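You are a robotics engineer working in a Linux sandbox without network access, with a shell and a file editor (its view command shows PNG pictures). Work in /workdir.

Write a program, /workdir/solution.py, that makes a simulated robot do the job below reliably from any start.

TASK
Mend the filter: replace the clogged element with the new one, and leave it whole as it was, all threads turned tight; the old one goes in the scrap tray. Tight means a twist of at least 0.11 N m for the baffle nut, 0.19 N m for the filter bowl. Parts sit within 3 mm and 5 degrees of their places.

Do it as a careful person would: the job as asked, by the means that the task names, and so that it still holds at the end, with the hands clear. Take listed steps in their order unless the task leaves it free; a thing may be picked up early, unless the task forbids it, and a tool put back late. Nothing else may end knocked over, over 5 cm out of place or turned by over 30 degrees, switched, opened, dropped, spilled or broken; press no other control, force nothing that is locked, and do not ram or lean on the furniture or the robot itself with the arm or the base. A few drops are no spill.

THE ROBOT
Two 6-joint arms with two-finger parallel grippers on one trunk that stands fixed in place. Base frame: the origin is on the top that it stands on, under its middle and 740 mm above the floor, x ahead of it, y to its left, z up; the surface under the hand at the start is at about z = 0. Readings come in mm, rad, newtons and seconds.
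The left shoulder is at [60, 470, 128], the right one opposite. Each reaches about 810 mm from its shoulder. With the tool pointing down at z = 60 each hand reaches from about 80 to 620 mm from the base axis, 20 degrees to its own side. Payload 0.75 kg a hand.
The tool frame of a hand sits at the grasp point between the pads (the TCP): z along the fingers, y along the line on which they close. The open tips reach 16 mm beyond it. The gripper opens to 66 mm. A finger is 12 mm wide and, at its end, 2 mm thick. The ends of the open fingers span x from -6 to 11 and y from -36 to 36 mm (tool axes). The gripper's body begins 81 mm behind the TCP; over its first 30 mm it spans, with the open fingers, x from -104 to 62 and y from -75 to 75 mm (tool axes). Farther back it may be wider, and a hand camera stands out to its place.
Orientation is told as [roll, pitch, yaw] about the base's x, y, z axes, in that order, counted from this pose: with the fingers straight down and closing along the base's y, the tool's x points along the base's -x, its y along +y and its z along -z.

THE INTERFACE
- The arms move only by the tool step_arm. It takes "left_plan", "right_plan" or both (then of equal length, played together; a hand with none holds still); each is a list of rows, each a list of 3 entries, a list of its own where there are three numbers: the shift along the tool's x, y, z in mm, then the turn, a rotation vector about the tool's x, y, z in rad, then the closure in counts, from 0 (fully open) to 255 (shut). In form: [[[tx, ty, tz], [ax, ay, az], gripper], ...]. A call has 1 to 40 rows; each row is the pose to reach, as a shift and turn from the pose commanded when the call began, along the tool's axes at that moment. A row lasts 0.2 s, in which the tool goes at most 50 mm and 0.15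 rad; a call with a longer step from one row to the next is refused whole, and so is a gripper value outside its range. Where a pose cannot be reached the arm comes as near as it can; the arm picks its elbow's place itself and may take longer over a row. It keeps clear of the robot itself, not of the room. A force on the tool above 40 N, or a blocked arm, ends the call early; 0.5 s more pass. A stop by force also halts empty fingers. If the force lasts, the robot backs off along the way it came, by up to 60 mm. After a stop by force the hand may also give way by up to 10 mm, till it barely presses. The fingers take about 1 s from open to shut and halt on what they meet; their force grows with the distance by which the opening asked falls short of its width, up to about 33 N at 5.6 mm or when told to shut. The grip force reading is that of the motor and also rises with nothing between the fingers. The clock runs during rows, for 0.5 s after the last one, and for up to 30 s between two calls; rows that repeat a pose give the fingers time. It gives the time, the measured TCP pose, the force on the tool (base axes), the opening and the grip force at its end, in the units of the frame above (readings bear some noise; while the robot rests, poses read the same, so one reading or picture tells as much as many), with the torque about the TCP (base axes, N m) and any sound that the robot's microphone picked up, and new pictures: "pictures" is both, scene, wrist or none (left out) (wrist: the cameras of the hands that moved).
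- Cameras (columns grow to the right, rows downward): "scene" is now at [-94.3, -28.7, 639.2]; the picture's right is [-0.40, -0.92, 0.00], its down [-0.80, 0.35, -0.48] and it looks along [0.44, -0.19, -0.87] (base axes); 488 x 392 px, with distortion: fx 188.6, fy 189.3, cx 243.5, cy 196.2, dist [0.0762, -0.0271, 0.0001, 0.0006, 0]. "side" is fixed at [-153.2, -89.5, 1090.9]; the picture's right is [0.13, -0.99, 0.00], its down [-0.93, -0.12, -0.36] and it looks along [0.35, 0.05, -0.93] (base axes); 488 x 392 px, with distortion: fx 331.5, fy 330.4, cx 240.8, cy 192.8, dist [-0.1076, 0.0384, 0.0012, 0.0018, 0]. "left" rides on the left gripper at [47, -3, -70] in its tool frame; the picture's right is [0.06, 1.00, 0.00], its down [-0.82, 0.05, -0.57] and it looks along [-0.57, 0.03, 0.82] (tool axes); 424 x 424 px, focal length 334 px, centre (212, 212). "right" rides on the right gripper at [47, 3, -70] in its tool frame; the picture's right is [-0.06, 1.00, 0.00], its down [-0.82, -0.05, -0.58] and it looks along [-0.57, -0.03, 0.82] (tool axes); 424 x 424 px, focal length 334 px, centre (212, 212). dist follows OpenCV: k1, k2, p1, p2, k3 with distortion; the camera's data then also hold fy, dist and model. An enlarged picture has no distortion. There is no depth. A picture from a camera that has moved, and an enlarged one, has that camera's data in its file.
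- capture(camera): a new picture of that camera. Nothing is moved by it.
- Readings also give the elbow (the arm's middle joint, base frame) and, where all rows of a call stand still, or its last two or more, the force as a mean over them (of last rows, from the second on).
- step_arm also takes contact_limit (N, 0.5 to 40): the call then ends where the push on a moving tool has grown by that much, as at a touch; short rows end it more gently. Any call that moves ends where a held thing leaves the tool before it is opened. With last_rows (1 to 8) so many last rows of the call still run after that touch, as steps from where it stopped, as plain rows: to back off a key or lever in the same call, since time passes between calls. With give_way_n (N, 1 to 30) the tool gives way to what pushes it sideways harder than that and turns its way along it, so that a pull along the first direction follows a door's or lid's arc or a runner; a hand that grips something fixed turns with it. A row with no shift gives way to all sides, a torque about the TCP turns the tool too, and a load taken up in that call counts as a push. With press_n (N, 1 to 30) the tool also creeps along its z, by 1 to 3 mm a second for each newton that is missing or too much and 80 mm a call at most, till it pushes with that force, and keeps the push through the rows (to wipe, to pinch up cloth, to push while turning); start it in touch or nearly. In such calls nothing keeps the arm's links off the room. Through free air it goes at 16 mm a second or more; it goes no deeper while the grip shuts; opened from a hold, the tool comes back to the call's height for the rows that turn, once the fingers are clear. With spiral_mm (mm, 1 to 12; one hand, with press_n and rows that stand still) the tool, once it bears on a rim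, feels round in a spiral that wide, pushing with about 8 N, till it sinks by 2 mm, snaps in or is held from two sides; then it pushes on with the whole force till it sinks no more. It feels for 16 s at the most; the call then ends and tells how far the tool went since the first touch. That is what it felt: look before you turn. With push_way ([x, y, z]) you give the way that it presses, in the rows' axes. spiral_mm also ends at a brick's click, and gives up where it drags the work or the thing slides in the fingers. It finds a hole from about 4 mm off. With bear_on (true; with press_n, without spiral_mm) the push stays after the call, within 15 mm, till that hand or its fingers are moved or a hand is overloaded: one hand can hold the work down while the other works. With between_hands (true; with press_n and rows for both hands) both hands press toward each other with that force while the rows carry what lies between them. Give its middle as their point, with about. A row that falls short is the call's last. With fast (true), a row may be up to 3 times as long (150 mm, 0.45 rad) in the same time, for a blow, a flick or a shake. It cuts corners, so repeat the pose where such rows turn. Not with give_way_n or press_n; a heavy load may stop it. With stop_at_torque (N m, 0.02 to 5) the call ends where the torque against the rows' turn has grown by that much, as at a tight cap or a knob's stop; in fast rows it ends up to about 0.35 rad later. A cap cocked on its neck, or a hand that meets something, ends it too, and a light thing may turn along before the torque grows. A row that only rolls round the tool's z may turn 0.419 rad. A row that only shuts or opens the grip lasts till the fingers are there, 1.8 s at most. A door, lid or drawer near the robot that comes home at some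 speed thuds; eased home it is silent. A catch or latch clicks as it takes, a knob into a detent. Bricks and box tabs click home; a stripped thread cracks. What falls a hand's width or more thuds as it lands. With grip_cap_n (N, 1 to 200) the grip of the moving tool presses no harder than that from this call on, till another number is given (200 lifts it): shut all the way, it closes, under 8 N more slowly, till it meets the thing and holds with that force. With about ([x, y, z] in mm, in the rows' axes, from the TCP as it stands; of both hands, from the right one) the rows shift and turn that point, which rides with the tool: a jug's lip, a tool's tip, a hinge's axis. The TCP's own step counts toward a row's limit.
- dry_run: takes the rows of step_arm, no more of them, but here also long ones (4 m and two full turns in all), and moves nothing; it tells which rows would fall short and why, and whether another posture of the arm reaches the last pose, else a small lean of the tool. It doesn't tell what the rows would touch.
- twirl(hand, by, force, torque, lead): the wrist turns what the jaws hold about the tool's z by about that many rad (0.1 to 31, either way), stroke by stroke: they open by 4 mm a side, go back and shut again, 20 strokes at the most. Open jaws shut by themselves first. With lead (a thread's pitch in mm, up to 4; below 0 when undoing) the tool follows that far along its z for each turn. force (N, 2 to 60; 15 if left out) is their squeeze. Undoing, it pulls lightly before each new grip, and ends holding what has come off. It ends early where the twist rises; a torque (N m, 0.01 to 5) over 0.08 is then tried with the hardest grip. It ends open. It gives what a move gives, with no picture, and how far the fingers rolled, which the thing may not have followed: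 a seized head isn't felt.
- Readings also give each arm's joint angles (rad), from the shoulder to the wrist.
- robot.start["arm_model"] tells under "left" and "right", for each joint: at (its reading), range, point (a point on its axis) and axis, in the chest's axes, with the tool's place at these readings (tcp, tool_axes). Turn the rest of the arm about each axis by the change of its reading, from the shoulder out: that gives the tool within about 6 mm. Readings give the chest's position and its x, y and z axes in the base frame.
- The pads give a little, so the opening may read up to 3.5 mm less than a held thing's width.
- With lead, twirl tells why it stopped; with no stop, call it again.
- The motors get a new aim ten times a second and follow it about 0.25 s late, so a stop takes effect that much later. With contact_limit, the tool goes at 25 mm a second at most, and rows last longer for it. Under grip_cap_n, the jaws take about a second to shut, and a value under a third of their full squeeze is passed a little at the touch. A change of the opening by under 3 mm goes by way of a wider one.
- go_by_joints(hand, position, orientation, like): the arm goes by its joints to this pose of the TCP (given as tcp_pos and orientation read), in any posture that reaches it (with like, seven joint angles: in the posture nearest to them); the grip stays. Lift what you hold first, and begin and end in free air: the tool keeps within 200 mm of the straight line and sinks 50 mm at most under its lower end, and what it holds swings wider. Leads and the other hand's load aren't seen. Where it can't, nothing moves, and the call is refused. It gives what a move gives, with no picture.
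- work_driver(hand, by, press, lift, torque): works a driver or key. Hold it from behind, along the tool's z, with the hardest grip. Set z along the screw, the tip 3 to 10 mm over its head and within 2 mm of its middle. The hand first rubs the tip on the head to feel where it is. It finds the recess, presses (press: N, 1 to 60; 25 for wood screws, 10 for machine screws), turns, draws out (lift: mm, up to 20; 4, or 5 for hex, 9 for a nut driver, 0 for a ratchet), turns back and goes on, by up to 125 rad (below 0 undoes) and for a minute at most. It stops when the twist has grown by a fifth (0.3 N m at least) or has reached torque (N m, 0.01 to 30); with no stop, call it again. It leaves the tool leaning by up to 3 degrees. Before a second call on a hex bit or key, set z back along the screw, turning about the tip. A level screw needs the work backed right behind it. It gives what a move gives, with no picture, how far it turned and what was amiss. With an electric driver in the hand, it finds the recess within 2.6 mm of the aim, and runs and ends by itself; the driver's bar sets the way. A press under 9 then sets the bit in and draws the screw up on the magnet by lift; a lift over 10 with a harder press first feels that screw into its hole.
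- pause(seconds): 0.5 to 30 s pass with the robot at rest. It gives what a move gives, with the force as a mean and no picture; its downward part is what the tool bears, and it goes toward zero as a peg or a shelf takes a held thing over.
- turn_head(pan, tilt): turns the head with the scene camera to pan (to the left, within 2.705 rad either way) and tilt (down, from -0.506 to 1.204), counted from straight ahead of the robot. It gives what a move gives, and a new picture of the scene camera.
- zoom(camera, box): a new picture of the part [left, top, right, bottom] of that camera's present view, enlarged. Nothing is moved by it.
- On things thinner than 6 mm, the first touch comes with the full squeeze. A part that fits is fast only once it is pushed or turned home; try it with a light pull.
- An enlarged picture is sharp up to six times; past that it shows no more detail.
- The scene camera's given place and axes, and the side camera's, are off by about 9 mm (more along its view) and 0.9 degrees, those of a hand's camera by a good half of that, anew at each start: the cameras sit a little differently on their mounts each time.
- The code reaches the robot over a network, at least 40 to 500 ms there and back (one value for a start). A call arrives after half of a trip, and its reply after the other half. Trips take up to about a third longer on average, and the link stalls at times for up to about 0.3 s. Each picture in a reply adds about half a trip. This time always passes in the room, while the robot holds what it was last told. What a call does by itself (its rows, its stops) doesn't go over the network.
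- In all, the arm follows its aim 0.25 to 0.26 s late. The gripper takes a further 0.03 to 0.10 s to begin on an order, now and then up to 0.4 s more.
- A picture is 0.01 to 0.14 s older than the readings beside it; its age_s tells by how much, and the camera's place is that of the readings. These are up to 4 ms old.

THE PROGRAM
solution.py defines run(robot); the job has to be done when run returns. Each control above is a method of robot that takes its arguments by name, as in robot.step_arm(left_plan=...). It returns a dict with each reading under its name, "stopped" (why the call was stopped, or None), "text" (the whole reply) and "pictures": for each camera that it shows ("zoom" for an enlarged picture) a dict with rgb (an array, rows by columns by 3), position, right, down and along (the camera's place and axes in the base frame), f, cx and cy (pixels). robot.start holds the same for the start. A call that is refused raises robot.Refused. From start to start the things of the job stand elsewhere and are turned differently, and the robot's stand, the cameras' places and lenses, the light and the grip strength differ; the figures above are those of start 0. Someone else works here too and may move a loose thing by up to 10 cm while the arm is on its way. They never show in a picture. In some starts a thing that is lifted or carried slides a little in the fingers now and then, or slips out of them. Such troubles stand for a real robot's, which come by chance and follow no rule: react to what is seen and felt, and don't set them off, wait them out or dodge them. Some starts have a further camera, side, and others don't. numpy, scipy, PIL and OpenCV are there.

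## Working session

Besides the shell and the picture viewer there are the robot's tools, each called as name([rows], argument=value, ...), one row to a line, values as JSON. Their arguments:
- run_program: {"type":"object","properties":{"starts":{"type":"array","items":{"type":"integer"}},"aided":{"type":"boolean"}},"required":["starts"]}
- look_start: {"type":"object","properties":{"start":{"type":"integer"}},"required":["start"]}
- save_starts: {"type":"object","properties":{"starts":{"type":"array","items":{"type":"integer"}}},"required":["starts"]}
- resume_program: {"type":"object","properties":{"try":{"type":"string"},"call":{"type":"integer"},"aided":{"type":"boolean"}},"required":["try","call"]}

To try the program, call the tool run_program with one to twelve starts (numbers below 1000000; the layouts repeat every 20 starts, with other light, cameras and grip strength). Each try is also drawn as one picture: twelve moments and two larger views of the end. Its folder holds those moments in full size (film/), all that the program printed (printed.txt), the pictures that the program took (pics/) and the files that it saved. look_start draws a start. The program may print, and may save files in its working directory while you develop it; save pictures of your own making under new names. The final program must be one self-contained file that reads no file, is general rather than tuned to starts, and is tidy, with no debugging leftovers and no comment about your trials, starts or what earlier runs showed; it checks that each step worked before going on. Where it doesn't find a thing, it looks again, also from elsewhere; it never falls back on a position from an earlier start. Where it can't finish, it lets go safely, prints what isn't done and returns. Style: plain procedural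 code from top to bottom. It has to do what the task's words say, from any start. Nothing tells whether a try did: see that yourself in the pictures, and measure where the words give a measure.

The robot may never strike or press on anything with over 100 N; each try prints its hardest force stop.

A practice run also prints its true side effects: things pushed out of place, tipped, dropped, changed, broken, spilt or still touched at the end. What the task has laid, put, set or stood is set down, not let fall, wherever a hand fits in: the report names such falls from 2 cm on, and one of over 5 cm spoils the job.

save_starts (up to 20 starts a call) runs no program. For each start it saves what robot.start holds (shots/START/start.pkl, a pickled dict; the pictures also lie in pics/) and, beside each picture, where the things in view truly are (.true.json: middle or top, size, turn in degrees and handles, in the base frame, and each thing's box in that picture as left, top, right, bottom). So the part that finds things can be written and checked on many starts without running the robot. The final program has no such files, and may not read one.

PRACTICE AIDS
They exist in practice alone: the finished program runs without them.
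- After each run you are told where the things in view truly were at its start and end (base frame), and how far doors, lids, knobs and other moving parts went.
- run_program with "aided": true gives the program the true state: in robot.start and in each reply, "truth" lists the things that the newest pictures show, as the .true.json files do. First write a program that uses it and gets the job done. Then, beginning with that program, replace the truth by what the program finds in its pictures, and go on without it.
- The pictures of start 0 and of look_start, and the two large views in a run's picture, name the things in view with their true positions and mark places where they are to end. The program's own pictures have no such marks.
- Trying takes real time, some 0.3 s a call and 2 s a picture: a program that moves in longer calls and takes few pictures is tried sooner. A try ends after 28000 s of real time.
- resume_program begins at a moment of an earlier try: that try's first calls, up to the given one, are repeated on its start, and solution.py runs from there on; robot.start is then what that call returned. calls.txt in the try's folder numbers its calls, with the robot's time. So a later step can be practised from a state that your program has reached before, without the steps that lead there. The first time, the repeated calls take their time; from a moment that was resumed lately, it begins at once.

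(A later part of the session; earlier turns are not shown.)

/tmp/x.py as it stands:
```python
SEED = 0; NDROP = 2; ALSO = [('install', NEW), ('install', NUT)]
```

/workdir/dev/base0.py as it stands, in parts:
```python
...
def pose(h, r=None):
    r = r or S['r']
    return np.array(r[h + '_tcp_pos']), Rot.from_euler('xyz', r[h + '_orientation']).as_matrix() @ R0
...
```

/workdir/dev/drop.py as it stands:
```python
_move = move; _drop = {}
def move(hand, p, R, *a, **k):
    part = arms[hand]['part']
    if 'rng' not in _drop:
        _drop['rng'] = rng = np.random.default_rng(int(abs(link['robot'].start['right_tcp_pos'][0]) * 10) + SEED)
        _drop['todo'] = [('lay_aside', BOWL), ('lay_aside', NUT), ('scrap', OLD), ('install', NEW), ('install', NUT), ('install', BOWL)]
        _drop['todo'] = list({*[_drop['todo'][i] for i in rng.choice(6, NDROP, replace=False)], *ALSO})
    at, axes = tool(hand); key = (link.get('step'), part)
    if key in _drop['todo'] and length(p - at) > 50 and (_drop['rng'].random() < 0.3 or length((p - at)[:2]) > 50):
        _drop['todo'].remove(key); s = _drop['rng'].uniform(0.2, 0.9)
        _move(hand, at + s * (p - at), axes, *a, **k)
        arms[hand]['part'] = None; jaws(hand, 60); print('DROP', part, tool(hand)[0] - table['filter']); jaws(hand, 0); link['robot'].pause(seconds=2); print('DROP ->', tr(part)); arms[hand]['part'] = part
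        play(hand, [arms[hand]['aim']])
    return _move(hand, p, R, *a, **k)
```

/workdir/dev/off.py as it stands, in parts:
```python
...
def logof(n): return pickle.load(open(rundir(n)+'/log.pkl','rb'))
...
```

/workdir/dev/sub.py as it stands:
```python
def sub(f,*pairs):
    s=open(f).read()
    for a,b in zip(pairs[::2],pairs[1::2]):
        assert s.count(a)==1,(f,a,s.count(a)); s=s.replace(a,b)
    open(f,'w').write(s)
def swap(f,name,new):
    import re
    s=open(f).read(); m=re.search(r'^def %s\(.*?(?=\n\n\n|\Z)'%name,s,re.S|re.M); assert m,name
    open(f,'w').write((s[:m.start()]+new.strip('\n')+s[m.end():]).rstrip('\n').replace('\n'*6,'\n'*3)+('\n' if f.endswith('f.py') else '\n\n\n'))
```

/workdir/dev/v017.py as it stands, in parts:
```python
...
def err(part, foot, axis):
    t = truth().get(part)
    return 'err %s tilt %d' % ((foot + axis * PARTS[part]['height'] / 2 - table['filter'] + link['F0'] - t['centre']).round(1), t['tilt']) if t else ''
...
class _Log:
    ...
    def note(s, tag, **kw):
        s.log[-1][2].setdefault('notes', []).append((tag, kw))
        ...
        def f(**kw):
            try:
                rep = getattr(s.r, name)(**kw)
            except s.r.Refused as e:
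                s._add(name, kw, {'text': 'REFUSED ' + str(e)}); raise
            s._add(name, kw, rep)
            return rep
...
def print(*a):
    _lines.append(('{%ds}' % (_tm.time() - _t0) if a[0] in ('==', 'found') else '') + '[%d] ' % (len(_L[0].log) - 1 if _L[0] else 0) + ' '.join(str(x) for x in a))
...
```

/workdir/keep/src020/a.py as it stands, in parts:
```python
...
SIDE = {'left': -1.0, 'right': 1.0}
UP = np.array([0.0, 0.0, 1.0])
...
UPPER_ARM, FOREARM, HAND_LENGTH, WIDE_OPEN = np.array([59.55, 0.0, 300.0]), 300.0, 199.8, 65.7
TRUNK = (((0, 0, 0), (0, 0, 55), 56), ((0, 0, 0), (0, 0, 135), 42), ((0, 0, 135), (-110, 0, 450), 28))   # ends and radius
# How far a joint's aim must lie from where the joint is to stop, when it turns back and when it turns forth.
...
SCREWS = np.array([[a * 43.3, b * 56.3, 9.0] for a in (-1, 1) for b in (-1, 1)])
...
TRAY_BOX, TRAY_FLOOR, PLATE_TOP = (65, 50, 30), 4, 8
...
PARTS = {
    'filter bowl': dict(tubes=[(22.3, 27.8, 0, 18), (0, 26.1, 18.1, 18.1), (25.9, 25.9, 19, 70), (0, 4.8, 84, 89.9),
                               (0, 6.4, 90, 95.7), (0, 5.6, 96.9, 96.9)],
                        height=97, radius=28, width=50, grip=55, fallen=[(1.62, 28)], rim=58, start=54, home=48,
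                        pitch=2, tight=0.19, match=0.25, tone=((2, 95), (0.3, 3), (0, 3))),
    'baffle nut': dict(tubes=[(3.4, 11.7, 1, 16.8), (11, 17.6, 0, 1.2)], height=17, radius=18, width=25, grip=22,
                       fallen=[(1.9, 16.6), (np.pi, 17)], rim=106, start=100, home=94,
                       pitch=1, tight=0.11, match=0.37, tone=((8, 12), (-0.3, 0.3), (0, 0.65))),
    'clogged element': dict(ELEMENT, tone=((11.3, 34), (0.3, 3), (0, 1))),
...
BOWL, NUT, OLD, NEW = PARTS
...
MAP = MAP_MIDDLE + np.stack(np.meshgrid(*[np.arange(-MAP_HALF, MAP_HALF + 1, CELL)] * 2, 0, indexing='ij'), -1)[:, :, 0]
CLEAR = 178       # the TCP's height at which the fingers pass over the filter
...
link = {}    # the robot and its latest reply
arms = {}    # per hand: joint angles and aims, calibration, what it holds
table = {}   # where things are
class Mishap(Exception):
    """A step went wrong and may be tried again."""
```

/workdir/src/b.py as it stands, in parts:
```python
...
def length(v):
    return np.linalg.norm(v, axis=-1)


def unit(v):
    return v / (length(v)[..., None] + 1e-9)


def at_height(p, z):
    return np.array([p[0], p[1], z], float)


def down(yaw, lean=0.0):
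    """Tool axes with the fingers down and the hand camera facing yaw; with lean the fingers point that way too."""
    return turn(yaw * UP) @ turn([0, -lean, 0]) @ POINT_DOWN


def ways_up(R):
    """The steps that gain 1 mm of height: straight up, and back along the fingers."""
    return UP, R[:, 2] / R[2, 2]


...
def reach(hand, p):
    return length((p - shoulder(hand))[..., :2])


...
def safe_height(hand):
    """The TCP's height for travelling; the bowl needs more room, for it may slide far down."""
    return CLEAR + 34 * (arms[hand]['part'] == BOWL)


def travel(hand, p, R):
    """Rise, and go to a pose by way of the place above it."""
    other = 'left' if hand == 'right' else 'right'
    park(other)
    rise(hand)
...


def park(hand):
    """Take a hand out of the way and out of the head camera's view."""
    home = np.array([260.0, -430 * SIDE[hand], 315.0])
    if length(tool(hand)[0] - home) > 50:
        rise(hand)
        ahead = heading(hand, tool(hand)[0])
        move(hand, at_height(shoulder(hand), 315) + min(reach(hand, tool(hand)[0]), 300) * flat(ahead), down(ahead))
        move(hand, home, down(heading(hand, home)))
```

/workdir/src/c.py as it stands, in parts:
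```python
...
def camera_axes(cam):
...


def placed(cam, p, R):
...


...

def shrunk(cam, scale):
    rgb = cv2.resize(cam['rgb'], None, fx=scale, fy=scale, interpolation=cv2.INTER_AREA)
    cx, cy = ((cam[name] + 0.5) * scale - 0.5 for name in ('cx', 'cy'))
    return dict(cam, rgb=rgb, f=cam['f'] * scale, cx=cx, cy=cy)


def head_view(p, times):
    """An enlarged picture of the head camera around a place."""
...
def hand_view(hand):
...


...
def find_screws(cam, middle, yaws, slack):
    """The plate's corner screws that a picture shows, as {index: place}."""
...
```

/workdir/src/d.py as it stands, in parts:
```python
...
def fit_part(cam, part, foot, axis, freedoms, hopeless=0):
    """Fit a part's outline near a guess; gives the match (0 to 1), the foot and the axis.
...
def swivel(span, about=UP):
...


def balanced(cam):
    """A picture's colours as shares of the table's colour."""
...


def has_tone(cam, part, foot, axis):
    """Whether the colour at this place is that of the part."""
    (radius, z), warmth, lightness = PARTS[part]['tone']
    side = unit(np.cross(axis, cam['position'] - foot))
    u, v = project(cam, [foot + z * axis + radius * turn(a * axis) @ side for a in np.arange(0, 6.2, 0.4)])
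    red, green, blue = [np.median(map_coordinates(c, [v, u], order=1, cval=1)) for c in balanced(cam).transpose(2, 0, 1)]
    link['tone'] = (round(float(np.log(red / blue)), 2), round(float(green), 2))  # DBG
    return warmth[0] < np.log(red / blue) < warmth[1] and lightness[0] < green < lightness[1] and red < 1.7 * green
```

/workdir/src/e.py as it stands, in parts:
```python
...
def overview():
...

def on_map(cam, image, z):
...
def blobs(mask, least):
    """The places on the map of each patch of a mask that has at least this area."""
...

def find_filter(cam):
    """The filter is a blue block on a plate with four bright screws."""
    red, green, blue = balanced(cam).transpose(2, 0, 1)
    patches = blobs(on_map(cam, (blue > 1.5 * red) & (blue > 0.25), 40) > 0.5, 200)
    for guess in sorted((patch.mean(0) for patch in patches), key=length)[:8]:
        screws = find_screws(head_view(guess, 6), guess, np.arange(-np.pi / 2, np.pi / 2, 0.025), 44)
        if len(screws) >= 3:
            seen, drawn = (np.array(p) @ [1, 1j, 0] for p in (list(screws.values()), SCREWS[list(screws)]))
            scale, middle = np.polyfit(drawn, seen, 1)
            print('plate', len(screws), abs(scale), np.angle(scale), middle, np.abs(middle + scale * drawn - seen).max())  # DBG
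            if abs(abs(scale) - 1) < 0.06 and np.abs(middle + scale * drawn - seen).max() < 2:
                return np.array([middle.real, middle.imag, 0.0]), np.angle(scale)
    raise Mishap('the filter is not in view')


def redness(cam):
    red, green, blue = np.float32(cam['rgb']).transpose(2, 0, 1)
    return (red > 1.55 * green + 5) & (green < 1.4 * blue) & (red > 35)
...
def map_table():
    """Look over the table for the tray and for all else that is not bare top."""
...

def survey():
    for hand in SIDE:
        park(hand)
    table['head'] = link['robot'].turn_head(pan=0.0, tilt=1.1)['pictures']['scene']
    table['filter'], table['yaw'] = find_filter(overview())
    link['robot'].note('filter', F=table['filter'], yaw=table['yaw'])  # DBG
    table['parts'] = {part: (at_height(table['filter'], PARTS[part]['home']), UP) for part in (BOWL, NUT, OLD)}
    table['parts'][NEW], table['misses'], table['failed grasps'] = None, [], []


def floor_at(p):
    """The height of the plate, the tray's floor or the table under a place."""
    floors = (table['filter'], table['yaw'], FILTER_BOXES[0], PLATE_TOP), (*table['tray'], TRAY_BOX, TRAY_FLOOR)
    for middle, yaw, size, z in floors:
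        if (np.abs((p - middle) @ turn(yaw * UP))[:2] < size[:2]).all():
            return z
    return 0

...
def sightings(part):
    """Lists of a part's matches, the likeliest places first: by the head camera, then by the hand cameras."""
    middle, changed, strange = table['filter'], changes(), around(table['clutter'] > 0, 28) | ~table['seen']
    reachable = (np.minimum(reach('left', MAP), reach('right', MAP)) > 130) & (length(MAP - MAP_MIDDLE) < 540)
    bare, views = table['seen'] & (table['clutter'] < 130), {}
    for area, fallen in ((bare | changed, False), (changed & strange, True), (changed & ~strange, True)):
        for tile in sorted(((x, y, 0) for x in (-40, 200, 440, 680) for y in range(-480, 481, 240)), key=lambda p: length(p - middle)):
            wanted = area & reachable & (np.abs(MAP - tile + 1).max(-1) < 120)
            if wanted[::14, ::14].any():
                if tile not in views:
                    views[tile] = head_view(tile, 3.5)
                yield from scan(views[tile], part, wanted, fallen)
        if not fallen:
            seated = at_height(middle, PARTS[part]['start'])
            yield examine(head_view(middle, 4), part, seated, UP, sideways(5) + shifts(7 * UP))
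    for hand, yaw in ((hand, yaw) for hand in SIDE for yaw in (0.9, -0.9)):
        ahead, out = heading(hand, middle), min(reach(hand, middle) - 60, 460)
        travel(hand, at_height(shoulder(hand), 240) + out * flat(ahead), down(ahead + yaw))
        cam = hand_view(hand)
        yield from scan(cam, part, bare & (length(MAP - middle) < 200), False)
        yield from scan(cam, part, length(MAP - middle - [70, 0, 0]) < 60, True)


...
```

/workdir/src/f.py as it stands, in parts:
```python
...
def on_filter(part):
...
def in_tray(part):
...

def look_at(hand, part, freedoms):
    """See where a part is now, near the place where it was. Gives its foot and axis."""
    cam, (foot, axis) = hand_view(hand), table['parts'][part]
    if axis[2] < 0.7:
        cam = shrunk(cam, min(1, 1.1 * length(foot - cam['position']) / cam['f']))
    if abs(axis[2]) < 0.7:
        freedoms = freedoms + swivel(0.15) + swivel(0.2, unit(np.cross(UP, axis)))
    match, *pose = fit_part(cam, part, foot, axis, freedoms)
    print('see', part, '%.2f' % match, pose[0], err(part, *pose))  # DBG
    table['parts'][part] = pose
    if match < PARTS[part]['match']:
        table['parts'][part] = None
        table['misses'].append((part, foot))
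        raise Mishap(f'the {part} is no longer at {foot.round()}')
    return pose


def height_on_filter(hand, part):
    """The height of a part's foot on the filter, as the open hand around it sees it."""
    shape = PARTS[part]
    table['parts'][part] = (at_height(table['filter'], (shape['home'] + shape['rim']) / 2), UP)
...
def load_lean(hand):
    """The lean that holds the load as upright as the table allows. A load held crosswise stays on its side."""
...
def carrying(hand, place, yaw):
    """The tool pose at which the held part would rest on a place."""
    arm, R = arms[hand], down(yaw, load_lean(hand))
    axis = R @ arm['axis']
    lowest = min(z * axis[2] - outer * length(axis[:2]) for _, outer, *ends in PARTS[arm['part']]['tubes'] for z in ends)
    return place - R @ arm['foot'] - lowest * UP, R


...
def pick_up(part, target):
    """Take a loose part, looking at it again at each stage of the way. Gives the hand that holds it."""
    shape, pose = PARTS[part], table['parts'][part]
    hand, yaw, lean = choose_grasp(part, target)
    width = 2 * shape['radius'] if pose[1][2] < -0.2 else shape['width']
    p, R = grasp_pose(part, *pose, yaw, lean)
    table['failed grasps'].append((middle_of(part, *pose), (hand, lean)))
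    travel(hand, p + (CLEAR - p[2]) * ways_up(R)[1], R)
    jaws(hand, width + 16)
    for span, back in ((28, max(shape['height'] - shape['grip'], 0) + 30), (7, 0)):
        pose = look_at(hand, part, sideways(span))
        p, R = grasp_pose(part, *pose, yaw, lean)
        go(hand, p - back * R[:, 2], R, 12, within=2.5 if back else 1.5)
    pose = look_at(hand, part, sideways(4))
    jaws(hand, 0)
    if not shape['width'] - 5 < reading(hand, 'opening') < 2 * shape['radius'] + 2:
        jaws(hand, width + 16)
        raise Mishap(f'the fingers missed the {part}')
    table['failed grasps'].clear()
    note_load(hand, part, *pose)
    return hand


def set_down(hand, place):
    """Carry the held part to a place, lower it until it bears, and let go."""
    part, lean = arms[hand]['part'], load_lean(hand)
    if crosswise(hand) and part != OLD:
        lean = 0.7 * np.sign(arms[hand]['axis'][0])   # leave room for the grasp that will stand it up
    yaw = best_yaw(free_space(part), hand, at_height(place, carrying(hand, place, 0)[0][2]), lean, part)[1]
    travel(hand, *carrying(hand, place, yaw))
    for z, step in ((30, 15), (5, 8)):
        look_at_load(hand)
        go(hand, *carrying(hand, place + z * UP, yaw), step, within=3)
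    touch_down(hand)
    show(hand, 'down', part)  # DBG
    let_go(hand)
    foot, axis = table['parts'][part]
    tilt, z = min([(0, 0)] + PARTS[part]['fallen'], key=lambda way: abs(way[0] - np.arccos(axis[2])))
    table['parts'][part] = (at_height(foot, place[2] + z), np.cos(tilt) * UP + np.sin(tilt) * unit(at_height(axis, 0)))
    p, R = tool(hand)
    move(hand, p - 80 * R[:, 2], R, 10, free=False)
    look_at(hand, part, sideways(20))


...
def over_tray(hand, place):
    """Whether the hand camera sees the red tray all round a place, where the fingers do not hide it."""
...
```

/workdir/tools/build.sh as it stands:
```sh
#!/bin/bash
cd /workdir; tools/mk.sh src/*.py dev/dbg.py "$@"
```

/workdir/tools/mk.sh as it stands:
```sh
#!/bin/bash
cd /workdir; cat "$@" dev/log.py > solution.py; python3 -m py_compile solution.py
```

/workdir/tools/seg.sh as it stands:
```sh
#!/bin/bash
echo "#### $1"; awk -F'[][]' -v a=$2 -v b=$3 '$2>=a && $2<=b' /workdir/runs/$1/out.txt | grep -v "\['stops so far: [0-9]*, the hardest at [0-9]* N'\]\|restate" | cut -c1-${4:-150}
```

```bash
cd /workdir && cat > /tmp/ed.py <<'EOF'
exec(open('/workdir/dev/sub.py').read())
sub('src/a.py',"tone=((2, 95), (0.3, 3), (0, 3))","tone=((26, 9), (-0.3, 0.3), (0, 0.75))","tone=((8, 12), (-0.3, 0.3), (0, 0.65))","tone=((8, 12), (-0.3, 0.3), (0, 0.72))",
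"TRUNK = (((0, 0, 0), (0, 0, 55), 56), ((0, 0, 0), (0, 0, 135), 42), ((0, 0, 135), (-110, 0, 450), 28))   # ends and radius",
"# The trunk's pieces, as two ends and a radius.\nTRUNK = (((0, 0, 0), (0, 0, 55), 56), ((0, 0, 0), (0, 0, 135), 42), ((0, 0, 135), (-110, 0, 450), 28))")
swap('src/e.py','find_filter','''
def find_filter(cam):
    """The place and yaw of the filter, if it shows: a blue block on a plate with four bright screws."""
    red, _, blue = balanced(cam).transpose(2, 0, 1)
    for ratio in (1.27, 1.15, 1.5):
        patches = blobs(on_map(cam, (blue > ratio * red) & (blue > 0.15), 40) > 0.5, 200)
        for guess in sorted((patch.mean(0) for patch in patches), key=length)[:4]:
            screws = find_screws(head_view(guess, 6), guess, np.arange(-np.pi / 2, np.pi / 2, 0.025), 44)
            if len(screws) < 3:
                continue
            seen, drawn = (np.array(p) @ [1, 1j, 0] for p in (list(screws.values()), SCREWS[list(screws)]))
            scale, middle = np.polyfit(drawn, seen, 1)
            print('plate', len(screws), abs(scale), np.angle(scale), middle, np.abs(middle + scale * drawn - seen).max())  # DBG
            if abs(abs(scale) - 1) < 0.08 and np.abs(middle + scale * drawn - seen).max() < 2.5:
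                return np.array([middle.real, middle.imag, 0.0]), np.angle(scale)
    return None
''')
swap('src/e.py','survey','''
def survey():
    """Turn the head until it sees the filter, and note the parts that are in it."""
    for hand in SIDE:
        park(hand)
    for pan, tilt in ((0.0, 1.1), (0.3, 1.0), (-0.3, 1.2)):
        table['head'] = link['robot'].turn_head(pan=pan, tilt=tilt)['pictures']['scene']
        found = find_filter(overview())
        if found:
            break
    else:
        raise Mishap('the filter is not in view')
    table['filter'], table['yaw'] = found
    link['robot'].note('filter', F=table['filter'], yaw=table['yaw'])  # DBG
    table['parts'] = {part: (at_height(table['filter'], PARTS[part]['home']), UP) for part in (BOWL, NUT, OLD)}
    table['parts'][NEW], table['misses'], table['failed grasps'] = None, [], []
''')
sub('src/e.py',"reach('right', MAP)) > 130)","reach('right', MAP)) > 85)",
"""        for tile in sorted(((x, y, 0) for x in (-40, 200, 440, 680) for y in range(-480, 481, 240)), key=lambda p: length(p - middle)):
""","""        for tile in sorted(tiles, key=lambda p: length(p - middle)):
""","""    bare, views = table['seen'] & (table['clutter'] < 130), {}
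""","""    bare = table['seen'] & (table['clutter'] < 130)
    tiles, views = [(x, y, 0) for x in range(-40, 681, 240) for y in range(-480, 481, 240)], {}
""")
swap('src/f.py','look_at','''
def look_at(hand, part, freedoms):
    """See where a part is now, near the place where it was. Gives its foot and axis."""
    cam, (foot, axis), least = hand_view(hand), table['parts'][part], PARTS[part]['match']
    match, *pose = fit_part(cam, part, foot, axis, freedoms)
    print('plain %.2f' % match) if match < least + 0.06 else 0  # DBG
    if not on_filter(part) and (axis[2] < 0.99 or match < least + 0.06):   # it lies, or it may lean on something
        side = unit(np.cross(axis, cam['position'] - foot))
        coarse = shrunk(cam, min(1, 1.1 * length(foot - cam['position']) / cam['f']))
        tilts = swivel(0.17, side) + swivel(0.17, np.cross(axis, side))
        match, *pose = fit_part(coarse, part, foot, axis, freedoms + tilts)
        least += 0.06
    print('see', part, '%.2f' % match, pose[0], err(part, *pose))  # DBG
    table['parts'][part] = pose
    if match < least:
        table['parts'][part] = None
        table['misses'].append((part, foot))
        raise Mishap(f'the {part} is no longer at {foot.round()}')
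    return pose
''')
swap('src/c.py','shrunk','''
def shrunk(cam, scale):
    rgb = cv2.resize(cam['rgb'], None, fx=scale, fy=scale, interpolation=cv2.INTER_AREA)
    cx, cy = ((cam[name] + 0.5) * scale - 0.5 for name in ('cx', 'cy'))
    return placed(dict(rgb=rgb, f=cam['f'] * scale, cx=cx, cy=cy), cam['position'], camera_axes(cam))
''')
sub('src/b.py','def park(','''def come_near(hand, p, R):
    """Travel to where the fingers point at a pose, so that the hand camera sees the place."""
    travel(hand, p + (safe_height(hand) - p[2]) * ways_up(R)[1], R)


def park(''')
sub('src/f.py',"    travel(hand, p + (CLEAR - p[2]) * ways_up(R)[1], R)","    come_near(hand, p, R)",
'''    travel(hand, *carrying(hand, place, yaw))
    if not over_tray(hand, place):
        map_table()
        place = at_height(table['tray'][0], TRAY_FLOOR)
    set_down(hand, place)
''','''    come_near(hand, *carrying(hand, place, yaw))
    if not over_tray(hand, place):
        map_table()
    set_down(hand, at_height(table['tray'][0], TRAY_FLOOR))
    map_table()
    if not in_tray(part):
        raise Mishap(f'the {part} is not in the scrap tray')
''','''    arm, R = arms[hand], down(yaw, load_lean(hand))
    axis = R @ arm['axis']
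    lowest = min(z * axis[2] - outer * length(axis[:2]) for _, outer, *ends in PARTS[arm['part']]['tubes'] for z in ends)
''','''    arm, R = arms[hand], down(yaw, load_lean(hand))
    axis, tubes = R @ arm['axis'], PARTS[arm['part']]['tubes']
    lowest = min(z * axis[2] - outer * length(axis[:2]) for _, outer, *ends in tubes for z in ends)
''')
sub('src/d.py',"""    red, green, blue = [np.median(map_coordinates(c, [v, u], order=1, cval=1)) for c in balanced(cam).transpose(2, 0, 1)]
""","""    channels = balanced(cam).transpose(2, 0, 1)
    red, green, blue = [np.median(map_coordinates(channel, [v, u], order=1, cval=1)) for channel in channels]
""")
EOF
python /tmp/ed.py; tools/build.sh; grep -h "\] plate" runs/0{15,16,17,18,19,20,21}_*/out.txt | awk '{print $3, $4, $7}' | python -c "
import sys,numpy as np; A=np.loadtxt(sys.stdin); print(A.min(0),A.max(0),A.std(0),len(A))"; grep -h "\] cal " runs/0{16,17,18,19,20,21}_*/out.txt | sed 's/\[[0-9]*\] //; s/\] /|/; s/\[/|/g' | awk -F'|' '{print $3, $2, $1}' | sort -k2 -n | head -6; grep -h "\] cal " runs/0{16,17,18,19,20,21}_*/out.txt | sed 's/\[[0-9]*\] //; s/\] /|/; s/\[/|/g' | awk -F'|' '{print $3, $2, $1}' | sort -k3 -n | tail -5
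```

```text
[4.         0.96559879 0.07771044] [4.         1.03198708 0.64827355] [0.         0.01416414 0.13155439] 58
1.94 79 3  3, 4, 4, 3, 3, 4, 3, 3, 2 cal right 
1.17 80 2  3, 3, 4, 3, 3, 4, 3, 3, 3 cal right 
1.76 80 4  3, 4, 4, 3, 3, 4, 3, 4, 2 cal right 
1.94 81 3  3, 4, 4, 3, 3, 4, 3, 3, 3 cal right 
0.81 82 0  2, 4, 4, 3, 3, 4, 3, 4, 2 cal right 
1.13 82 2  3, 4, 4, 3, 3, 3, 3, 4, 3 cal right 
1.76 80 4  3, 4, 4, 3, 3, 4, 3, 4, 2 cal right 
5.75 82 4  2, 4, 4, 3, 4, 4, 3, 4, 3 cal right 
6.17 82 4  2, 4, 4, 3, 4, 4, 3, 4, 3 cal right 
1.53 91 5  4, 4, 5, 4, 5, 4, 4, 2, 4 cal left 
6.93 84 6  4, 3, 5, 4, 5, 4, 4, 1, 3 cal left 
```

```bash
cd /workdir && echo "SEED = 0; NDROP = 2; ALSO = []" > /tmp/x.py; tools/build.sh dev/drop.py /tmp/x.py
```

```text
(no output)
```

run_program(starts=[213,212,215,300,302,304,305,307,308,314,318,319], aided=true)

```text
start 213: the program ran to its end; ended at 1194 s after 602 calls; force stops 0; side effects: none; picture: runs/022_start213/film.png
truly, at the start (base frame, mm): new element middle [184.0, 29.0, 18.0], turned -113.0 degrees; baffle nut middle [164.0, -50.0, 102.0], turned -90.0 degrees; filter bowl middle [164.0, -50.0, 97.0], turned -90.0 degrees; clogged element middle [164.0, -50.0, 76.0], turned -90.0 degrees; scrap tray top [155.0, -203.0, 4.0], turned -83.0 degrees; leaflet holder middle [479.0, 490.0, 107.0], turned -90.0 degrees; scrap tray middle [155.0, -203.0, 15.0], turned -83.0 degrees
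truly, at the end (base frame, mm): new element middle [164.0, -50.0, 76.0], turned -100.0 degrees; baffle nut middle [164.0, -50.0, 102.0], turned -49.0 degrees; filter bowl middle [164.0, -50.0, 97.0], turned -150.0 degrees; clogged element middle [159.0, -204.0, 22.0], turned -96.0 degrees; scrap tray top [155.0, -203.0, 4.0], turned -83.0 degrees; leaflet holder middle [479.0, 490.0, 107.0], turned -90.0 degrees; scrap tray middle [155.0, -203.0, 15.0], turned -83.0 degrees
[602] The filter is mended.

start 212: the program ran to its end; ended at 1124 s after 533 calls; force stops 0; side effects: none; picture: runs/022_start212/film.png
truly, at the start (base frame, mm): new element middle [102.0, 50.0, 18.0], turned 33.0 degrees; baffle nut middle [214.0, 100.0, 102.0], turned -90.0 degrees; filter bowl middle [214.0, 100.0, 97.0], turned -90.0 degrees; clogged element middle [214.0, 100.0, 76.0], turned -90.0 degrees; scrap tray top [189.0, -96.0, 4.0], turned -93.0 degrees; leaflet middle [435.0, -6.0, 133.0], turned -94.0 degrees; scrap tray middle [189.0, -96.0, 15.0], turned -93.0 degrees
truly, at the end (base frame, mm): new element middle [214.0, 100.0, 76.0], turned -20.0 degrees; baffle nut middle [214.0, 100.0, 102.0], turned -172.0 degrees; filter bowl middle [214.0, 100.0, 97.0], turned -119.0 degrees; clogged element middle [184.0, -94.0, 22.0], turned -94.0 degrees; scrap tray top [189.0, -96.0, 4.0], turned -93.0 degrees; leaflet holder middle [529.0, 640.0, 107.0], turned -90.0 degrees
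[533] The filter is mended.

start 215: the program ran to its end; ended at 1529 s after 689 calls; force stops 0; side effects: none; picture: runs/022_start215/film.png
truly, at the start (base frame, mm): new element middle [343.0, -41.0, 18.0], turned -132.0 degrees; baffle nut middle [314.0, 50.0, 102.0], turned -90.0 degrees; filter bowl middle [314.0, 50.0, 97.0], turned -90.0 degrees; clogged element middle [314.0, 50.0, 76.0], turned -90.0 degrees; scrap tray top [223.0, -119.0, 4.0], turned -109.0 degrees; scrap tray middle [223.0, -119.0, 15.0], turned -109.0 degrees; leaflet middle [546.0, 68.0, 133.0], turned -79.0 degrees
truly, at the end (base frame, mm): new element middle [314.0, 50.0, 76.0], turned 19.0 degrees; baffle nut middle [314.0, 50.0, 102.0], turned -174.0 degrees; filter bowl middle [314.0, 50.0, 97.0], turned 98.0 degrees; clogged element middle [226.0, -120.0, 22.0], turned -90.0 degrees; scrap tray top [223.0, -118.0, 4.0], turned -109.0 degrees; scrap tray middle [223.0, -118.0, 15.0], turned -109.0 degrees
[689] The filter is mended.

start 300: the program ran to its end; ended at 1117 s after 544 calls; force stops 3, the hardest at 64 N; side effects: af element on the floor; picture: runs/022_start300/film.png
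truly, at the start (base frame, mm): new element middle [55.0, -61.0, 18.0], turned -86.0 degrees; baffle nut middle [164.0, 0.0, 102.0], turned -90.0 degrees; filter bowl middle [164.0, 0.0, 97.0], turned -90.0 degrees; clogged element middle [164.0, 0.0, 76.0], turned -90.0 degrees; scrap tray top [156.0, -215.0, 4.0], turned -65.0 degrees; leaflet holder middle [479.0, 540.0, 107.0], turned -90.0 degrees; scrap tray middle [156.0, -215.0, 15.0], turned -65.0 degrees
truly, at the end (base frame, mm): new element middle [-413.0, -37.0, -722.0], turned 22.0 degrees; baffle nut middle [27.0, 163.0, 9.0], turned -7.0 degrees; filter bowl middle [162.0, 173.0, 49.0], turned -56.0 degrees; clogged element middle [259.0, 354.0, 14.0], turned -119.0 degrees; scrap tray top [157.0, -216.0, 4.0], turned -65.0 degrees; leaflet holder middle [479.0, 540.0, 107.0], turned -90.0 degrees; scrap tray middle [157.0, -216.0, 15.0], turned -65.0 degrees
[544] Not done: put the clogged element in the tray, fit the new element, screw the nut on, screw the bowl on.

start 302: the program ran to its end; ended at 1420 s after 700 calls; force stops 0; side effects: none; picture: runs/022_start302/film.png
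truly, at the start (base frame, mm): new element middle [282.0, 200.0, 18.0], turned 68.0 degrees; baffle nut middle [314.0, 0.0, 102.0], turned -90.0 degrees; filter bowl middle [314.0, 0.0, 97.0], turned -90.0 degrees; clogged element middle [314.0, 0.0, 76.0], turned -90.0 degrees; scrap tray top [199.0, -111.0, 4.0], turned -84.0 degrees; scrap tray middle [199.0, -111.0, 15.0], turned -84.0 degrees; leaflet middle [502.0, 47.0, 133.0], turned -96.0 degrees
truly, at the end (base frame, mm): new element middle [314.0, -1.0, 76.0], turned 40.0 degrees; baffle nut middle [314.0, 0.0, 102.0], turned -48.0 degrees; filter bowl middle [227.0, 39.0, 29.0], turned -126.0 degrees; clogged element middle [195.0, -111.0, 22.0], turned -82.0 degrees; scrap tray top [199.0, -111.0, 4.0], turned -84.0 degrees; scrap tray middle [199.0, -111.0, 15.0], turned -84.0 degrees; leaflet holder middle [629.0, 540.0, 107.0], turned -90.0 degrees
[700] Not done: screw the bowl on.

start 304: the program ran to its end; ended at 1203 s after 644 calls; force stops 1, the hardest at 40 N; side effects: none; picture: runs/022_start304/film.png
truly, at the start (base frame, mm): new element middle [243.0, 206.0, 18.0], turned 44.0 degrees; baffle nut middle [164.0, 0.0, 102.0], turned -90.0 degrees; filter bowl middle [164.0, 0.0, 97.0], turned -90.0 degrees; clogged element middle [164.0, 0.0, 76.0], turned -90.0 degrees; scrap tray top [189.0, -168.0, 4.0], turned -62.0 degrees; leaflet middle [435.0, -88.0, 133.0], turned -103.0 degrees; scrap tray middle [189.0, -168.0, 15.0], turned -62.0 degrees
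truly, at the end (base frame, mm): new element middle [164.0, 0.0, 76.0], turned 44.0 degrees; baffle nut middle [164.0, 0.0, 102.0], turned -50.0 degrees; filter bowl middle [80.0, -176.0, 27.0], turned -85.0 degrees; clogged element middle [195.0, -171.0, 22.0], turned -102.0 degrees; scrap tray top [189.0, -168.0, 4.0], turned -62.0 degrees; leaflet holder middle [479.0, 540.0, 107.0], turned -90.0 degrees; scrap tray middle [189.0, -168.0, 15.0], turned -62.0 degrees; leaflet middle [435.0, -88.0, 133.0], turned -103.0 degrees
[644] Not done: screw the bowl on.

start 305: the program ran to its end; ended at 1150 s after 508 calls; force stops 0; side effects: af clogged was dropped, not set down; picture: runs/022_start305/film.png
truly, at the start (base frame, mm): new element middle [103.0, 216.0, 18.0], turned 40.0 degrees; baffle nut middle [214.0, 50.0, 102.0], turned -90.0 degrees; filter bowl middle [214.0, 50.0, 97.0], turned -90.0 degrees; clogged element middle [214.0, 50.0, 76.0], turned -90.0 degrees; scrap tray top [175.0, -211.0, 4.0], turned -117.0 degrees; leaflet middle [391.0, 152.0, 133.0], turned -91.0 degrees; scrap tray middle [175.0, -211.0, 15.0], turned -117.0 degrees
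truly, at the end (base frame, mm): new element middle [214.0, 50.0, 76.0], turned 48.0 degrees; baffle nut middle [214.0, 50.0, 102.0], turned -113.0 degrees; filter bowl middle [214.0, 50.0, 97.0], turned -127.0 degrees; clogged element middle [170.0, -175.0, 22.0], turned -103.0 degrees; scrap tray top [175.0, -211.0, 4.0], turned -117.0 degrees; scrap tray middle [175.0, -211.0, 15.0], turned -117.0 degrees; leaflet holder middle [529.0, 590.0, 107.0], turned -90.0 degrees; leaflet middle [391.0, 152.0, 133.0], turned -91.0 degrees
[508] The filter is mended.

start 307: the program ran to its end; ended at 1362 s after 622 calls; force stops 0; side effects: none; picture: runs/022_start307/film.png
truly, at the start (base frame, mm): new element middle [215.0, 288.0, 18.0], turned 112.0 degrees; baffle nut middle [214.0, 50.0, 102.0], turned -90.0 degrees; filter bowl middle [214.0, 50.0, 97.0], turned -90.0 degrees; clogged element middle [214.0, 50.0, 76.0], turned -90.0 degrees; scrap tray top [216.0, -198.0, 4.0], turned -91.0 degrees; leaflet middle [412.0, 125.0, 133.0], turned -94.0 degrees; scrap tray middle [216.0, -198.0, 15.0], turned -91.0 degrees
truly, at the end (base frame, mm): new element middle [214.0, 50.0, 76.0], turned 77.0 degrees; baffle nut middle [214.0, 50.0, 102.0], turned -36.0 degrees; filter bowl middle [214.0, 50.0, 97.0], turned -57.0 degrees; clogged element middle [214.0, -196.0, 22.0], turned -104.0 degrees; scrap tray top [216.0, -198.0, 4.0], turned -91.0 degrees; leaflet holder middle [529.0, 590.0, 107.0], turned -90.0 degrees; scrap tray middle [216.0, -198.0, 15.0], turned -91.0 degrees; leaflet middle [412.0, 125.0, 133.0], turned -94.0 degrees
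[622] The filter is mended.

start 308: the program ran to its end; ended at 1063 s after 440 calls; force stops 0; side effects: af element on the floor; picture: runs/022_start308/film.png
truly, at the start (base frame, mm): new element middle [269.0, 251.0, 18.0], turned 131.0 degrees; baffle nut middle [214.0, 50.0, 102.0], turned -90.0 degrees; filter bowl middle [214.0, 50.0, 97.0], turned -90.0 degrees; clogged element middle [214.0, 50.0, 76.0], turned -90.0 degrees; scrap tray top [227.0, -111.0, 4.0], turned -94.0 degrees; leaflet middle [453.0, 89.0, 133.0], turned -104.0 degrees; scrap tray middle [227.0, -111.0, 15.0], turned -94.0 degrees
truly, at the end (base frame, mm): new element middle [338.0, 520.0, -726.0], turned 57.0 degrees; baffle nut middle [151.0, 240.0, 9.0], turned -46.0 degrees; filter bowl middle [63.0, 146.0, 49.0], turned -85.0 degrees; clogged element middle [221.0, -111.0, 22.0], turned -99.0 degrees; scrap tray top [227.0, -111.0, 4.0], turned -94.0 degrees; leaflet holder middle [529.0, 590.0, 107.0], turned -90.0 degrees; scrap tray middle [227.0, -111.0, 15.0], turned -94.0 degrees
[440] Not done: fit the new element, screw the nut on, screw the bowl on.

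start 314: the program ran to its end; ended at 868 s after 416 calls; force stops 0; side effects: none; picture: runs/022_start314/film.png
truly, at the start (base frame, mm): new element middle [120.0, 171.0, 18.0], turned 155.0 degrees; baffle nut middle [214.0, 50.0, 102.0], turned -90.0 degrees; filter bowl middle [214.0, 50.0, 97.0], turned -90.0 degrees; clogged element middle [214.0, 50.0, 76.0], turned -90.0 degrees; scrap tray top [145.0, -203.0, 4.0], turned -89.0 degrees; leaflet middle [388.0, -10.0, 133.0], turned -92.0 degrees; scrap tray middle [145.0, -203.0, 15.0], turned -89.0 degrees
truly, at the end (base frame, mm): new element middle [120.0, 171.0, 18.0], turned 155.0 degrees; baffle nut middle [-25.0, -160.0, 14.0], turned -69.0 degrees; filter bowl middle [-14.0, 164.0, 49.0], turned -153.0 degrees; clogged element middle [214.0, 50.0, 76.0], turned -90.0 degrees; scrap tray top [145.0, -203.0, 4.0], turned -89.0 degrees; scrap tray middle [145.0, -203.0, 15.0], turned -89.0 degrees; leaflet middle [388.0, -10.0, 133.0], turned -92.0 degrees; leaflet holder middle [529.0, 590.0, 107.0], turned -90.0 degrees
[416] Not done: put the clogged element in the tray, fit the new element, screw the nut on, screw the bowl on.

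start 318: the program ran to its end; ended at 1170 s after 573 calls; force stops 0; side effects: none; picture: runs/022_start318/film.png
truly, at the start (base frame, mm): new element middle [225.0, 200.0, 18.0], turned -154.0 degrees; baffle nut middle [264.0, 100.0, 102.0], turned -90.0 degrees; filter bowl middle [264.0, 100.0, 97.0], turned -90.0 degrees; clogged element middle [264.0, 100.0, 76.0], turned -90.0 degrees; scrap tray top [137.0, -101.0, 4.0], turned -118.0 degrees; leaflet middle [456.0, 30.0, 133.0], turned -87.0 degrees
truly, at the end (base frame, mm): new element middle [264.0, 101.0, 76.0], turned -127.0 degrees; baffle nut middle [264.0, 100.0, 102.0], turned 38.0 degrees; filter bowl middle [264.0, 100.0, 97.0], turned -120.0 degrees; clogged element middle [145.0, -98.0, 22.0], turned -83.0 degrees; scrap tray top [137.0, -101.0, 4.0], turned -118.0 degrees; leaflet holder middle [579.0, 640.0, 107.0], turned -90.0 degrees
[573] The filter is mended.

start 319: the program ran to its end; ended at 1250 s after 668 calls; force stops 0; side effects: none; picture: runs/022_start319/film.png
truly, at the start (base frame, mm): new element middle [176.0, 140.0, 18.0], turned 46.0 degrees; baffle nut middle [164.0, 0.0, 102.0], turned -90.0 degrees; filter bowl middle [164.0, 0.0, 97.0], turned -90.0 degrees; clogged element middle [164.0, 0.0, 76.0], turned -90.0 degrees; scrap tray top [115.0, -166.0, 4.0], turned -68.0 degrees; leaflet middle [354.0, -32.0, 133.0], turned -95.0 degrees; scrap tray middle [115.0, -166.0, 15.0], turned -68.0 degrees
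truly, at the end (base frame, mm): new element middle [164.0, 0.0, 76.0], turned 133.0 degrees; baffle nut middle [164.0, 0.0, 102.0], turned -44.0 degrees; filter bowl middle [164.0, 0.0, 97.0], turned -110.0 degrees; clogged element middle [113.0, -169.0, 22.0], turned -87.0 degrees; scrap tray top [115.0, -166.0, 4.0], turned -68.0 degrees; leaflet holder middle [479.0, 540.0, 107.0], turned -90.0 degrees; scrap tray middle [115.0, -166.0, 15.0], turned -68.0 degrees
[668] The filter is mended.
```

```bash
cd /workdir; for s in 300 302 304 308 314; do echo "## $s"; awk '/DROP/{f=1} f' runs/022_start$s/out.txt | grep "Mishap\|found\|grasp\|DROP" | grep -v "slipped out" | sed 's/{[0-9]*s}//; s/(the readings.*stop)//; s/filter bowl/B/; s/baffle nut/N/; s/clogged element/O/; s/new element/E/' | cut -c1-115 | head -19; done
```

```text
## 300
[255] DROP O [  -2.93 -127.89  177.78]
[257] DROP -> ([36.0, 127.0], 15.0, 90, -6.0)
[279] found O ['0.70', '0.70', '0.70'] err [-3.  1. -0.] tilt 90
[279] grasp O ['0.01 left 3.5 0.0', '1.37 left 6.7 -0.0']
[306] Mishap: the left hand cannot reach into the scrap tray.
[306] grasp O ['0.01 left -0.0 0.0', '10.01 left 3.1 -0.0']
[330] Mishap: the left hand cannot reach into the scrap tray.
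[330] grasp O ['0.01 left 0.0 0.0', '10.01 left 3.2 -0.0']
[353] Mishap: the left hand cannot reach into the scrap tray.
[360] found E ['0.75'] err [-1.8 -1.6  0. ] tilt 0
[360] grasp E ['0.53 right 0.3 0.6', '0.96 right 1.5 0.4']
[374] DROP E [-11.53 -10.21 176.77]
[376] DROP -> ([-413.0, -37.0], 22.0, 0, -740.0)
[377] grasp E ['0.10 right -0.0 0.0', '0.10 left -0.0 0.0']
[381] Mishap: the E is no longer at [160.  -0.  58.].
[411] found E ['0.48', '0.48', '0.48'] err [606.8 -13.8 744. ] tilt 0
[411] grasp E ['0.48 right 0.3 0.7', '0.50 right 3.4 -0.6']
[417] Mishap: stopped in row 4 (right hand): the force on the tool passed its limit at 64 N ; the commanded pose is
[417] grasp E ['2.25 right 0.4 0.7', '2.40 right 0.4 0.6']
## 302
[254] DROP O [ -0.41   0.02 155.54]
[256] DROP -> ([314.0, 0.0], -89.0, 0, 58.0)
[257] grasp O ['0.16 right -0.0 0.2', '0.17 right -0.0 0.0']
[295] found E ['0.69'] err [ 0.5 -4.3  0. ] tilt 0
[295] grasp E ['0.20 left 0.3 0.2', '0.21 left -0.0 0.0']
[325] grasp N ['0.19 left -0.0 0.2', '0.21 left 0.3 0.0']
[343] found N ['0.79'] err [ 1.9 -1.4 -0.5] tilt 0
[343] grasp N ['0.20 left -0.3 0.2', '0.27 left -0.0 0.4']
[506] grasp B ['0.19 right -0.0 0.2', '0.19 left -0.0 0.2']
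[523] DROP B [-42.62  18.27 214.11]
[525] DROP -> ([227.0, 39.0], -126.0, 101, -19.0)
[545] found B ['0.46'] err [ 224.  -106.8   -3.4] tilt 101
[545] grasp B ['3.74 right 3.8 -0.6', '4.67 right 0.7 0.7']
[548] Mishap: the B is no longer at [455. -23.  28.].
[569] found B ['0.44', '0.36'] err [ 220.7 -134.1   -3.4] tilt 101
[569] grasp B ['6.97 left -0.8 0.7', '7.45 right -2.5 0.0']
[572] Mishap: the B is no longer at [ 439. -146.   28.].
[593] found B ['0.47', '0.36'] err [ 252.  -116.3   -3.4] tilt 101
[593] grasp B ['6.25 right 0.7 0.7', '6.40 right 0.7 0.6']
## 304
[304] DROP E [ 48.2  164.86 181.37]
[306] DROP -> ([220.0, 163.0], 59.0, 0, 0.0)
[316] found E ['0.77'] err [-2.1  4.6  0. ] tilt 0
[316] grasp E ['0.10 left -0.0 0.0', '0.20 left -0.0 -0.2']
[366] grasp N ['0.10 left -0.0 0.0', '0.18 left -0.0 0.2']
[492] grasp B ['0.10 left -0.0 0.0', '0.18 left -0.0 0.2']
[504] DROP B [-37.85 130.08 213.75]
[506] DROP -> ([350.0, 157.0], 166.0, 93, -7.0)
[528] found B ['0.51', '0.51'] err [ 0.3  6.8 -1.4] tilt 93
[528] grasp B ['6.28 right 0.2 0.7', '6.94 left 2.1 0.0']
[540] Mishap: stopped in row 4 (right hand): the force on the tool passed its limit at 40 N ; the commanded pose is
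[582] Mishap: the right hand did not get to its place.
[597] Mishap: the right hand did not get to its place.
[616] Mishap: the right hand did not get to its place.
[641] Mishap: the B is no longer at [   9. -172.    0.].
## 308
[225] DROP N [-38.27 113.89 181.57]
[227] DROP -> ([172.0, 162.0], -31.0, 0, 0.0)
[235] found N ['0.79'] err [ 1.7  0.9 -0.5] tilt 0
[235] grasp N ['0.01 left 0.3 0.0', '0.10 left 0.6 -0.2']
[240] Mishap: the N is no longer at [173. 160.   0.].
[247] found N ['0.79'] err [ 1.5 -1.1 -0.5] tilt 0
[247] grasp N ['0.00 left -0.0 0.0', '0.08 left -0.0 0.2']
[270] grasp O ['0.16 right -0.0 0.2', '0.23 right 2.4 -0.2']
[305] found E ['0.69'] err [ 2.7 -2.4  0. ] tilt 0
[305] grasp E ['0.09 left -0.0 0.0', '0.17 left -0.0 0.2']
[316] DROP E [ 11.28  33.59 175.62]
[318] DROP -> ([-110.0, 783.0], 174.0, 73, -588.0)
[348] found E ['0.48'] err [   2.6 -549.4  740. ] tilt 90
[348] grasp E ['6.25 left -0.6 0.7', '6.40 left -0.6 0.6']
[353] Mishap: the E is no longer at [340. -50.  14.].
[381] Mishap: the E is not in view.
[410] Mishap: the E is not in view.
[438] Mishap: the E is not in view.
## 314
[111] DROP B [ -0.16  68.31 205.25]
[113] DROP -> ([204.0, 211.0], 11.0, 93, -14.0)
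[135] found B ['0.44'] err [  5.7 -77.8  -1.4] tilt 93
[135] grasp B ['1.84 left 5.8 -0.0', '2.84 right 0.3 0.6']
[138] Mishap: the B is no longer at [230. 200.  28.].
[168] found B ['0.41', '0.41', '0.35'] err [-0.   2.4 -1.4] tilt 93
[168] grasp B ['0.21 left -0.4 0.7', '0.84 left -0.4 0.6']
[193] grasp B ['0.00 left -0.0 0.0', '0.08 left -0.0 0.2']
[315] DROP N [  0.37  -0.53 143.  ]
[317] DROP -> ([108.0, -36.0], -30.0, 180, 0.0)
[325] Mishap: the N is no longer at [239.  69. 100.].
[346] found N ['0.55', '0.47'] err [-2.9 -2.5 -0.5] tilt 180
[346] grasp N ['0.16 right 1.7 0.6', '0.51 left 5.1 0.6']
[357] Mishap: it found no way there; nothing moved.
[376] grasp O ['0.17 right -0.0 0.2', '0.21 right 2.1 -0.2']
[386] Mishap: the right hand did not get to its place.
[386] grasp O ['0.17 right -0.0 0.2', '0.21 right 2.1 -0.2']
[396] Mishap: the right hand did not get to its place.
[396] grasp O ['0.17 right -0.0 0.2', '0.21 right 2.1 -0.2']
```

```bash
cd /workdir; tools/seg.sh 022_start304 528 586 175 | sed 's/right hand out of reach, approached as far as the arm can/OOR/' | head -24; tools/seg.sh 022_start314 346 386 175 | sed 's/right hand out of reach, approached as far as the arm can/OOR/' | head -24; cat > tools/joints.py <<'EOF'
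import sys
exec(open('/workdir/dev/off.py').read())
L=logof('/workdir/runs/'+sys.argv[1]); h=sys.argv[2]
for i in map(int,sys.argv[3:]):
    n,kw,r=L[i]
    if 'left_tcp_pos' in r: print(i,n[:4],len(kw.get(h+'_plan',[])),np.array(r[h+'_tcp_pos']).round(),np.delete(r[h+'_joint angles'],2),r[h+'_opening'])
    else: print(i,n,r['text'][:80])
EOF
python tools/joints.py 022_start314 right 347 353 355 356 357 358 360 376 377 378 380
```

```text
#### 022_start304
{929s}[528] found filter bowl ['0.51', '0.51'] err [ 0.3  6.8 -1.4] tilt 93
[528] grasp filter bowl ['6.28 right 0.2 0.7', '6.94 left 2.1 0.0']
[532] see filter bowl 0.49 [364.93 197.61  27.68] err [ 0.6 -1.9 -1.4] tilt 93
[534] see filter bowl 0.59 [364.16 197.3   27.37] err [ 0.2 -2.3 -1.5] tilt 93
[537] see filter bowl 0.55 [363.39 197.21  27.13] err [-0.5 -2.5 -1.5] tilt 93
[540]    >> ['stopped in row 4 (right hand): the force on the tool passed its limit at 40 N (the readings are from after the stop); the commanded pose is now the me']
[540] Mishap: stopped in row 4 (right hand): the force on the tool passed its limit at 40 N (the readings are from after the stop); the commanded pose is now the measured one.
{980s}[540] == install ('filter bowl',) 1031.6
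[544] load 0.45 [-38.34   0.    34.92] tilt 45.4 err [1.1 0.2 0.6] tilt 15
[548] load 0.45 [-38.3   -0.    34.96] tilt 45.4 err [ 0.8 -0.1  1. ] tilt 15
[553] go: off right [ 2.74 -0.91 -0.63] 1.5
[563] centre 9 [ 1.78 -0.22]
[575] load 0.32 [-45.05  -0.    31.84] tilt 48.2 err [ 3.  -2.8 -2.7] tilt 25
[575] load 0.33 [-54.41   0.    38.61] tilt 50.6 err [  2.3  -2.6 -15.3] tilt 25
[575] seat 0 foot [ 3.31 -3.55 67.39] p [ -6.7   8.2 120.4] Fz 8.5 Tz 0.05 op 49.1 24.3 ([154.0, 11.0], 54.0, 25, 58.0)
[577] load 0.40 [-43.19   0.    28.27] tilt 50.8 err [ 0.9 -0.1  0.4] tilt 25
[577] load 0.41 [-42.61   0.    27.59] tilt 51.0 err [0.6 0.2 1.1] tilt 25
[582] go: off right [-3.34  2.57  5.84] 1.5
[582] Mishap: the right hand did not get to its place.
{1074s}[582] == install ('filter bowl',) 1095.8
[585] load 0.40 [-46.     0.    19.63] tilt 54.1 err [ 1.9 -0.   0.7] tilt 36
[585] load 0.43 [-45.53   0.    18.89] tilt 54.6 err [1.1 0.7 0.8] tilt 36
#### 022_start314
{819s}[346] found baffle nut ['0.55', '0.47'] err [-2.9 -2.5 -0.5] tilt 180
[346] grasp baffle nut ['0.16 right 1.7 0.6', '0.51 left 5.1 0.6']
[349] see baffle nut 0.57 [132.82 -18.62  16.97] err [ 0.7 -1.2 -0.5] tilt 180
[351] see baffle nut 0.55 [132.18 -18.13  16.99] err [-0.1 -0.9 -0.5] tilt 180
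[353] plain 0.42
[353] see baffle nut 0.54 [132.47 -18.43  17.  ] err [ 0.1 -1.1 -0.5] tilt 180
[356]    >> ["OOR: row 8 (row 8: the arm would meet the robot's body; short by 6.0 mm and 0.035 rad)"]
[357] Mishap: it found no way there; nothing moved.
{850s}[357] == lay_aside ('baffle nut',) 796.9
[364] load 0.47 [ 5.   -0.    7.84] tilt 32.6 err [ 0.8 -1.2  3.3] tilt 112
[364] load 0.47 [ 5.   -0.    7.84] tilt 32.6 err [ 0.8 -1.2  3.3] tilt 112
[366] load 0.47 [ 4.84 -0.    8.19] tilt 32.4 err [ 0.6 -2.2  2.7] tilt 112
[366] load 0.47 [ 4.84 -0.    8.19] tilt 32.4 err [ 0.6 -2.2  2.7] tilt 112
[372] down p [-252.8 -210.6   23.5] Fz 8.6 Tz -0.11 op 31.6 32.8 
[376] see baffle nut 0.56 [  -6.43 -142.53   15.19] err [ 2.1 -2.6 -1. ] tilt 105
{876s}[376] == scrap ('clogged element',) 821.5
[376] grasp clogged element ['0.17 right -0.0 0.2', '0.21 right 2.1 -0.2']
[378]    >> ["OOR: row 7 (row 7: the arm would meet the robot's body; short by 11.0 mm and 0.052 rad)"]
[380]    >> ["OOR: row 1 (row 1: the arm would meet the robot's body; short by 13.0 mm and 0.052 rad)"]
[382]    >> ["OOR: row 1 (row 1: the arm would meet the robot's body; short by 16.0 mm and 0.07 rad)"]
[384]    >> ["OOR: row 1 (row 1: the arm would meet the robot's body; short by 16.0 mm and 0.07 rad)"]
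[386]    >> ["OOR: row 1 (row 1: the arm would meet the robot's body; short by 15.0 mm and 0.07 rad)"]
[386] go: off right [-202.71 -127.37   -1.23] 4
347 step 33 [201. -37. 167.] [ 1.07  0.49  1.15  0.43  1.74 -1.97] 66.0
353 capture taken
355 step 16 [112. -32. 164.] [ 1.25  0.38  1.35  0.46  1.59 -1.86] 32.2
356 step 19 [ 49. -80. 167.] [ 1.58  0.32  1.37  0.04  1.75 -1.45] 32.2
357 go_by_joints REFUSED it found no way there; nothing moved
358 step 2 [ 48. -81. 182.] [ 1.58  0.3   1.35  0.04  1.77 -1.45] 32.2
360 step 2 [ -46. -150.  186.] [ 2.19  0.16  1.65 -0.53  1.76 -0.74] 31.6
376 capture taken
377 step 10 [ -91. -140.  184.] [ 2.26  0.28  1.5  -0.51  1.82 -0.7 ] 48.3
378 step 24 [  4. -86. 187.] [ 1.91  0.22  1.49 -0.39  1.65 -0.52] 48.3
380 step 19 [  4. -85. 184.] [ 1.91  0.23  1.49 -0.39  1.64 -0.51] 48.3
```

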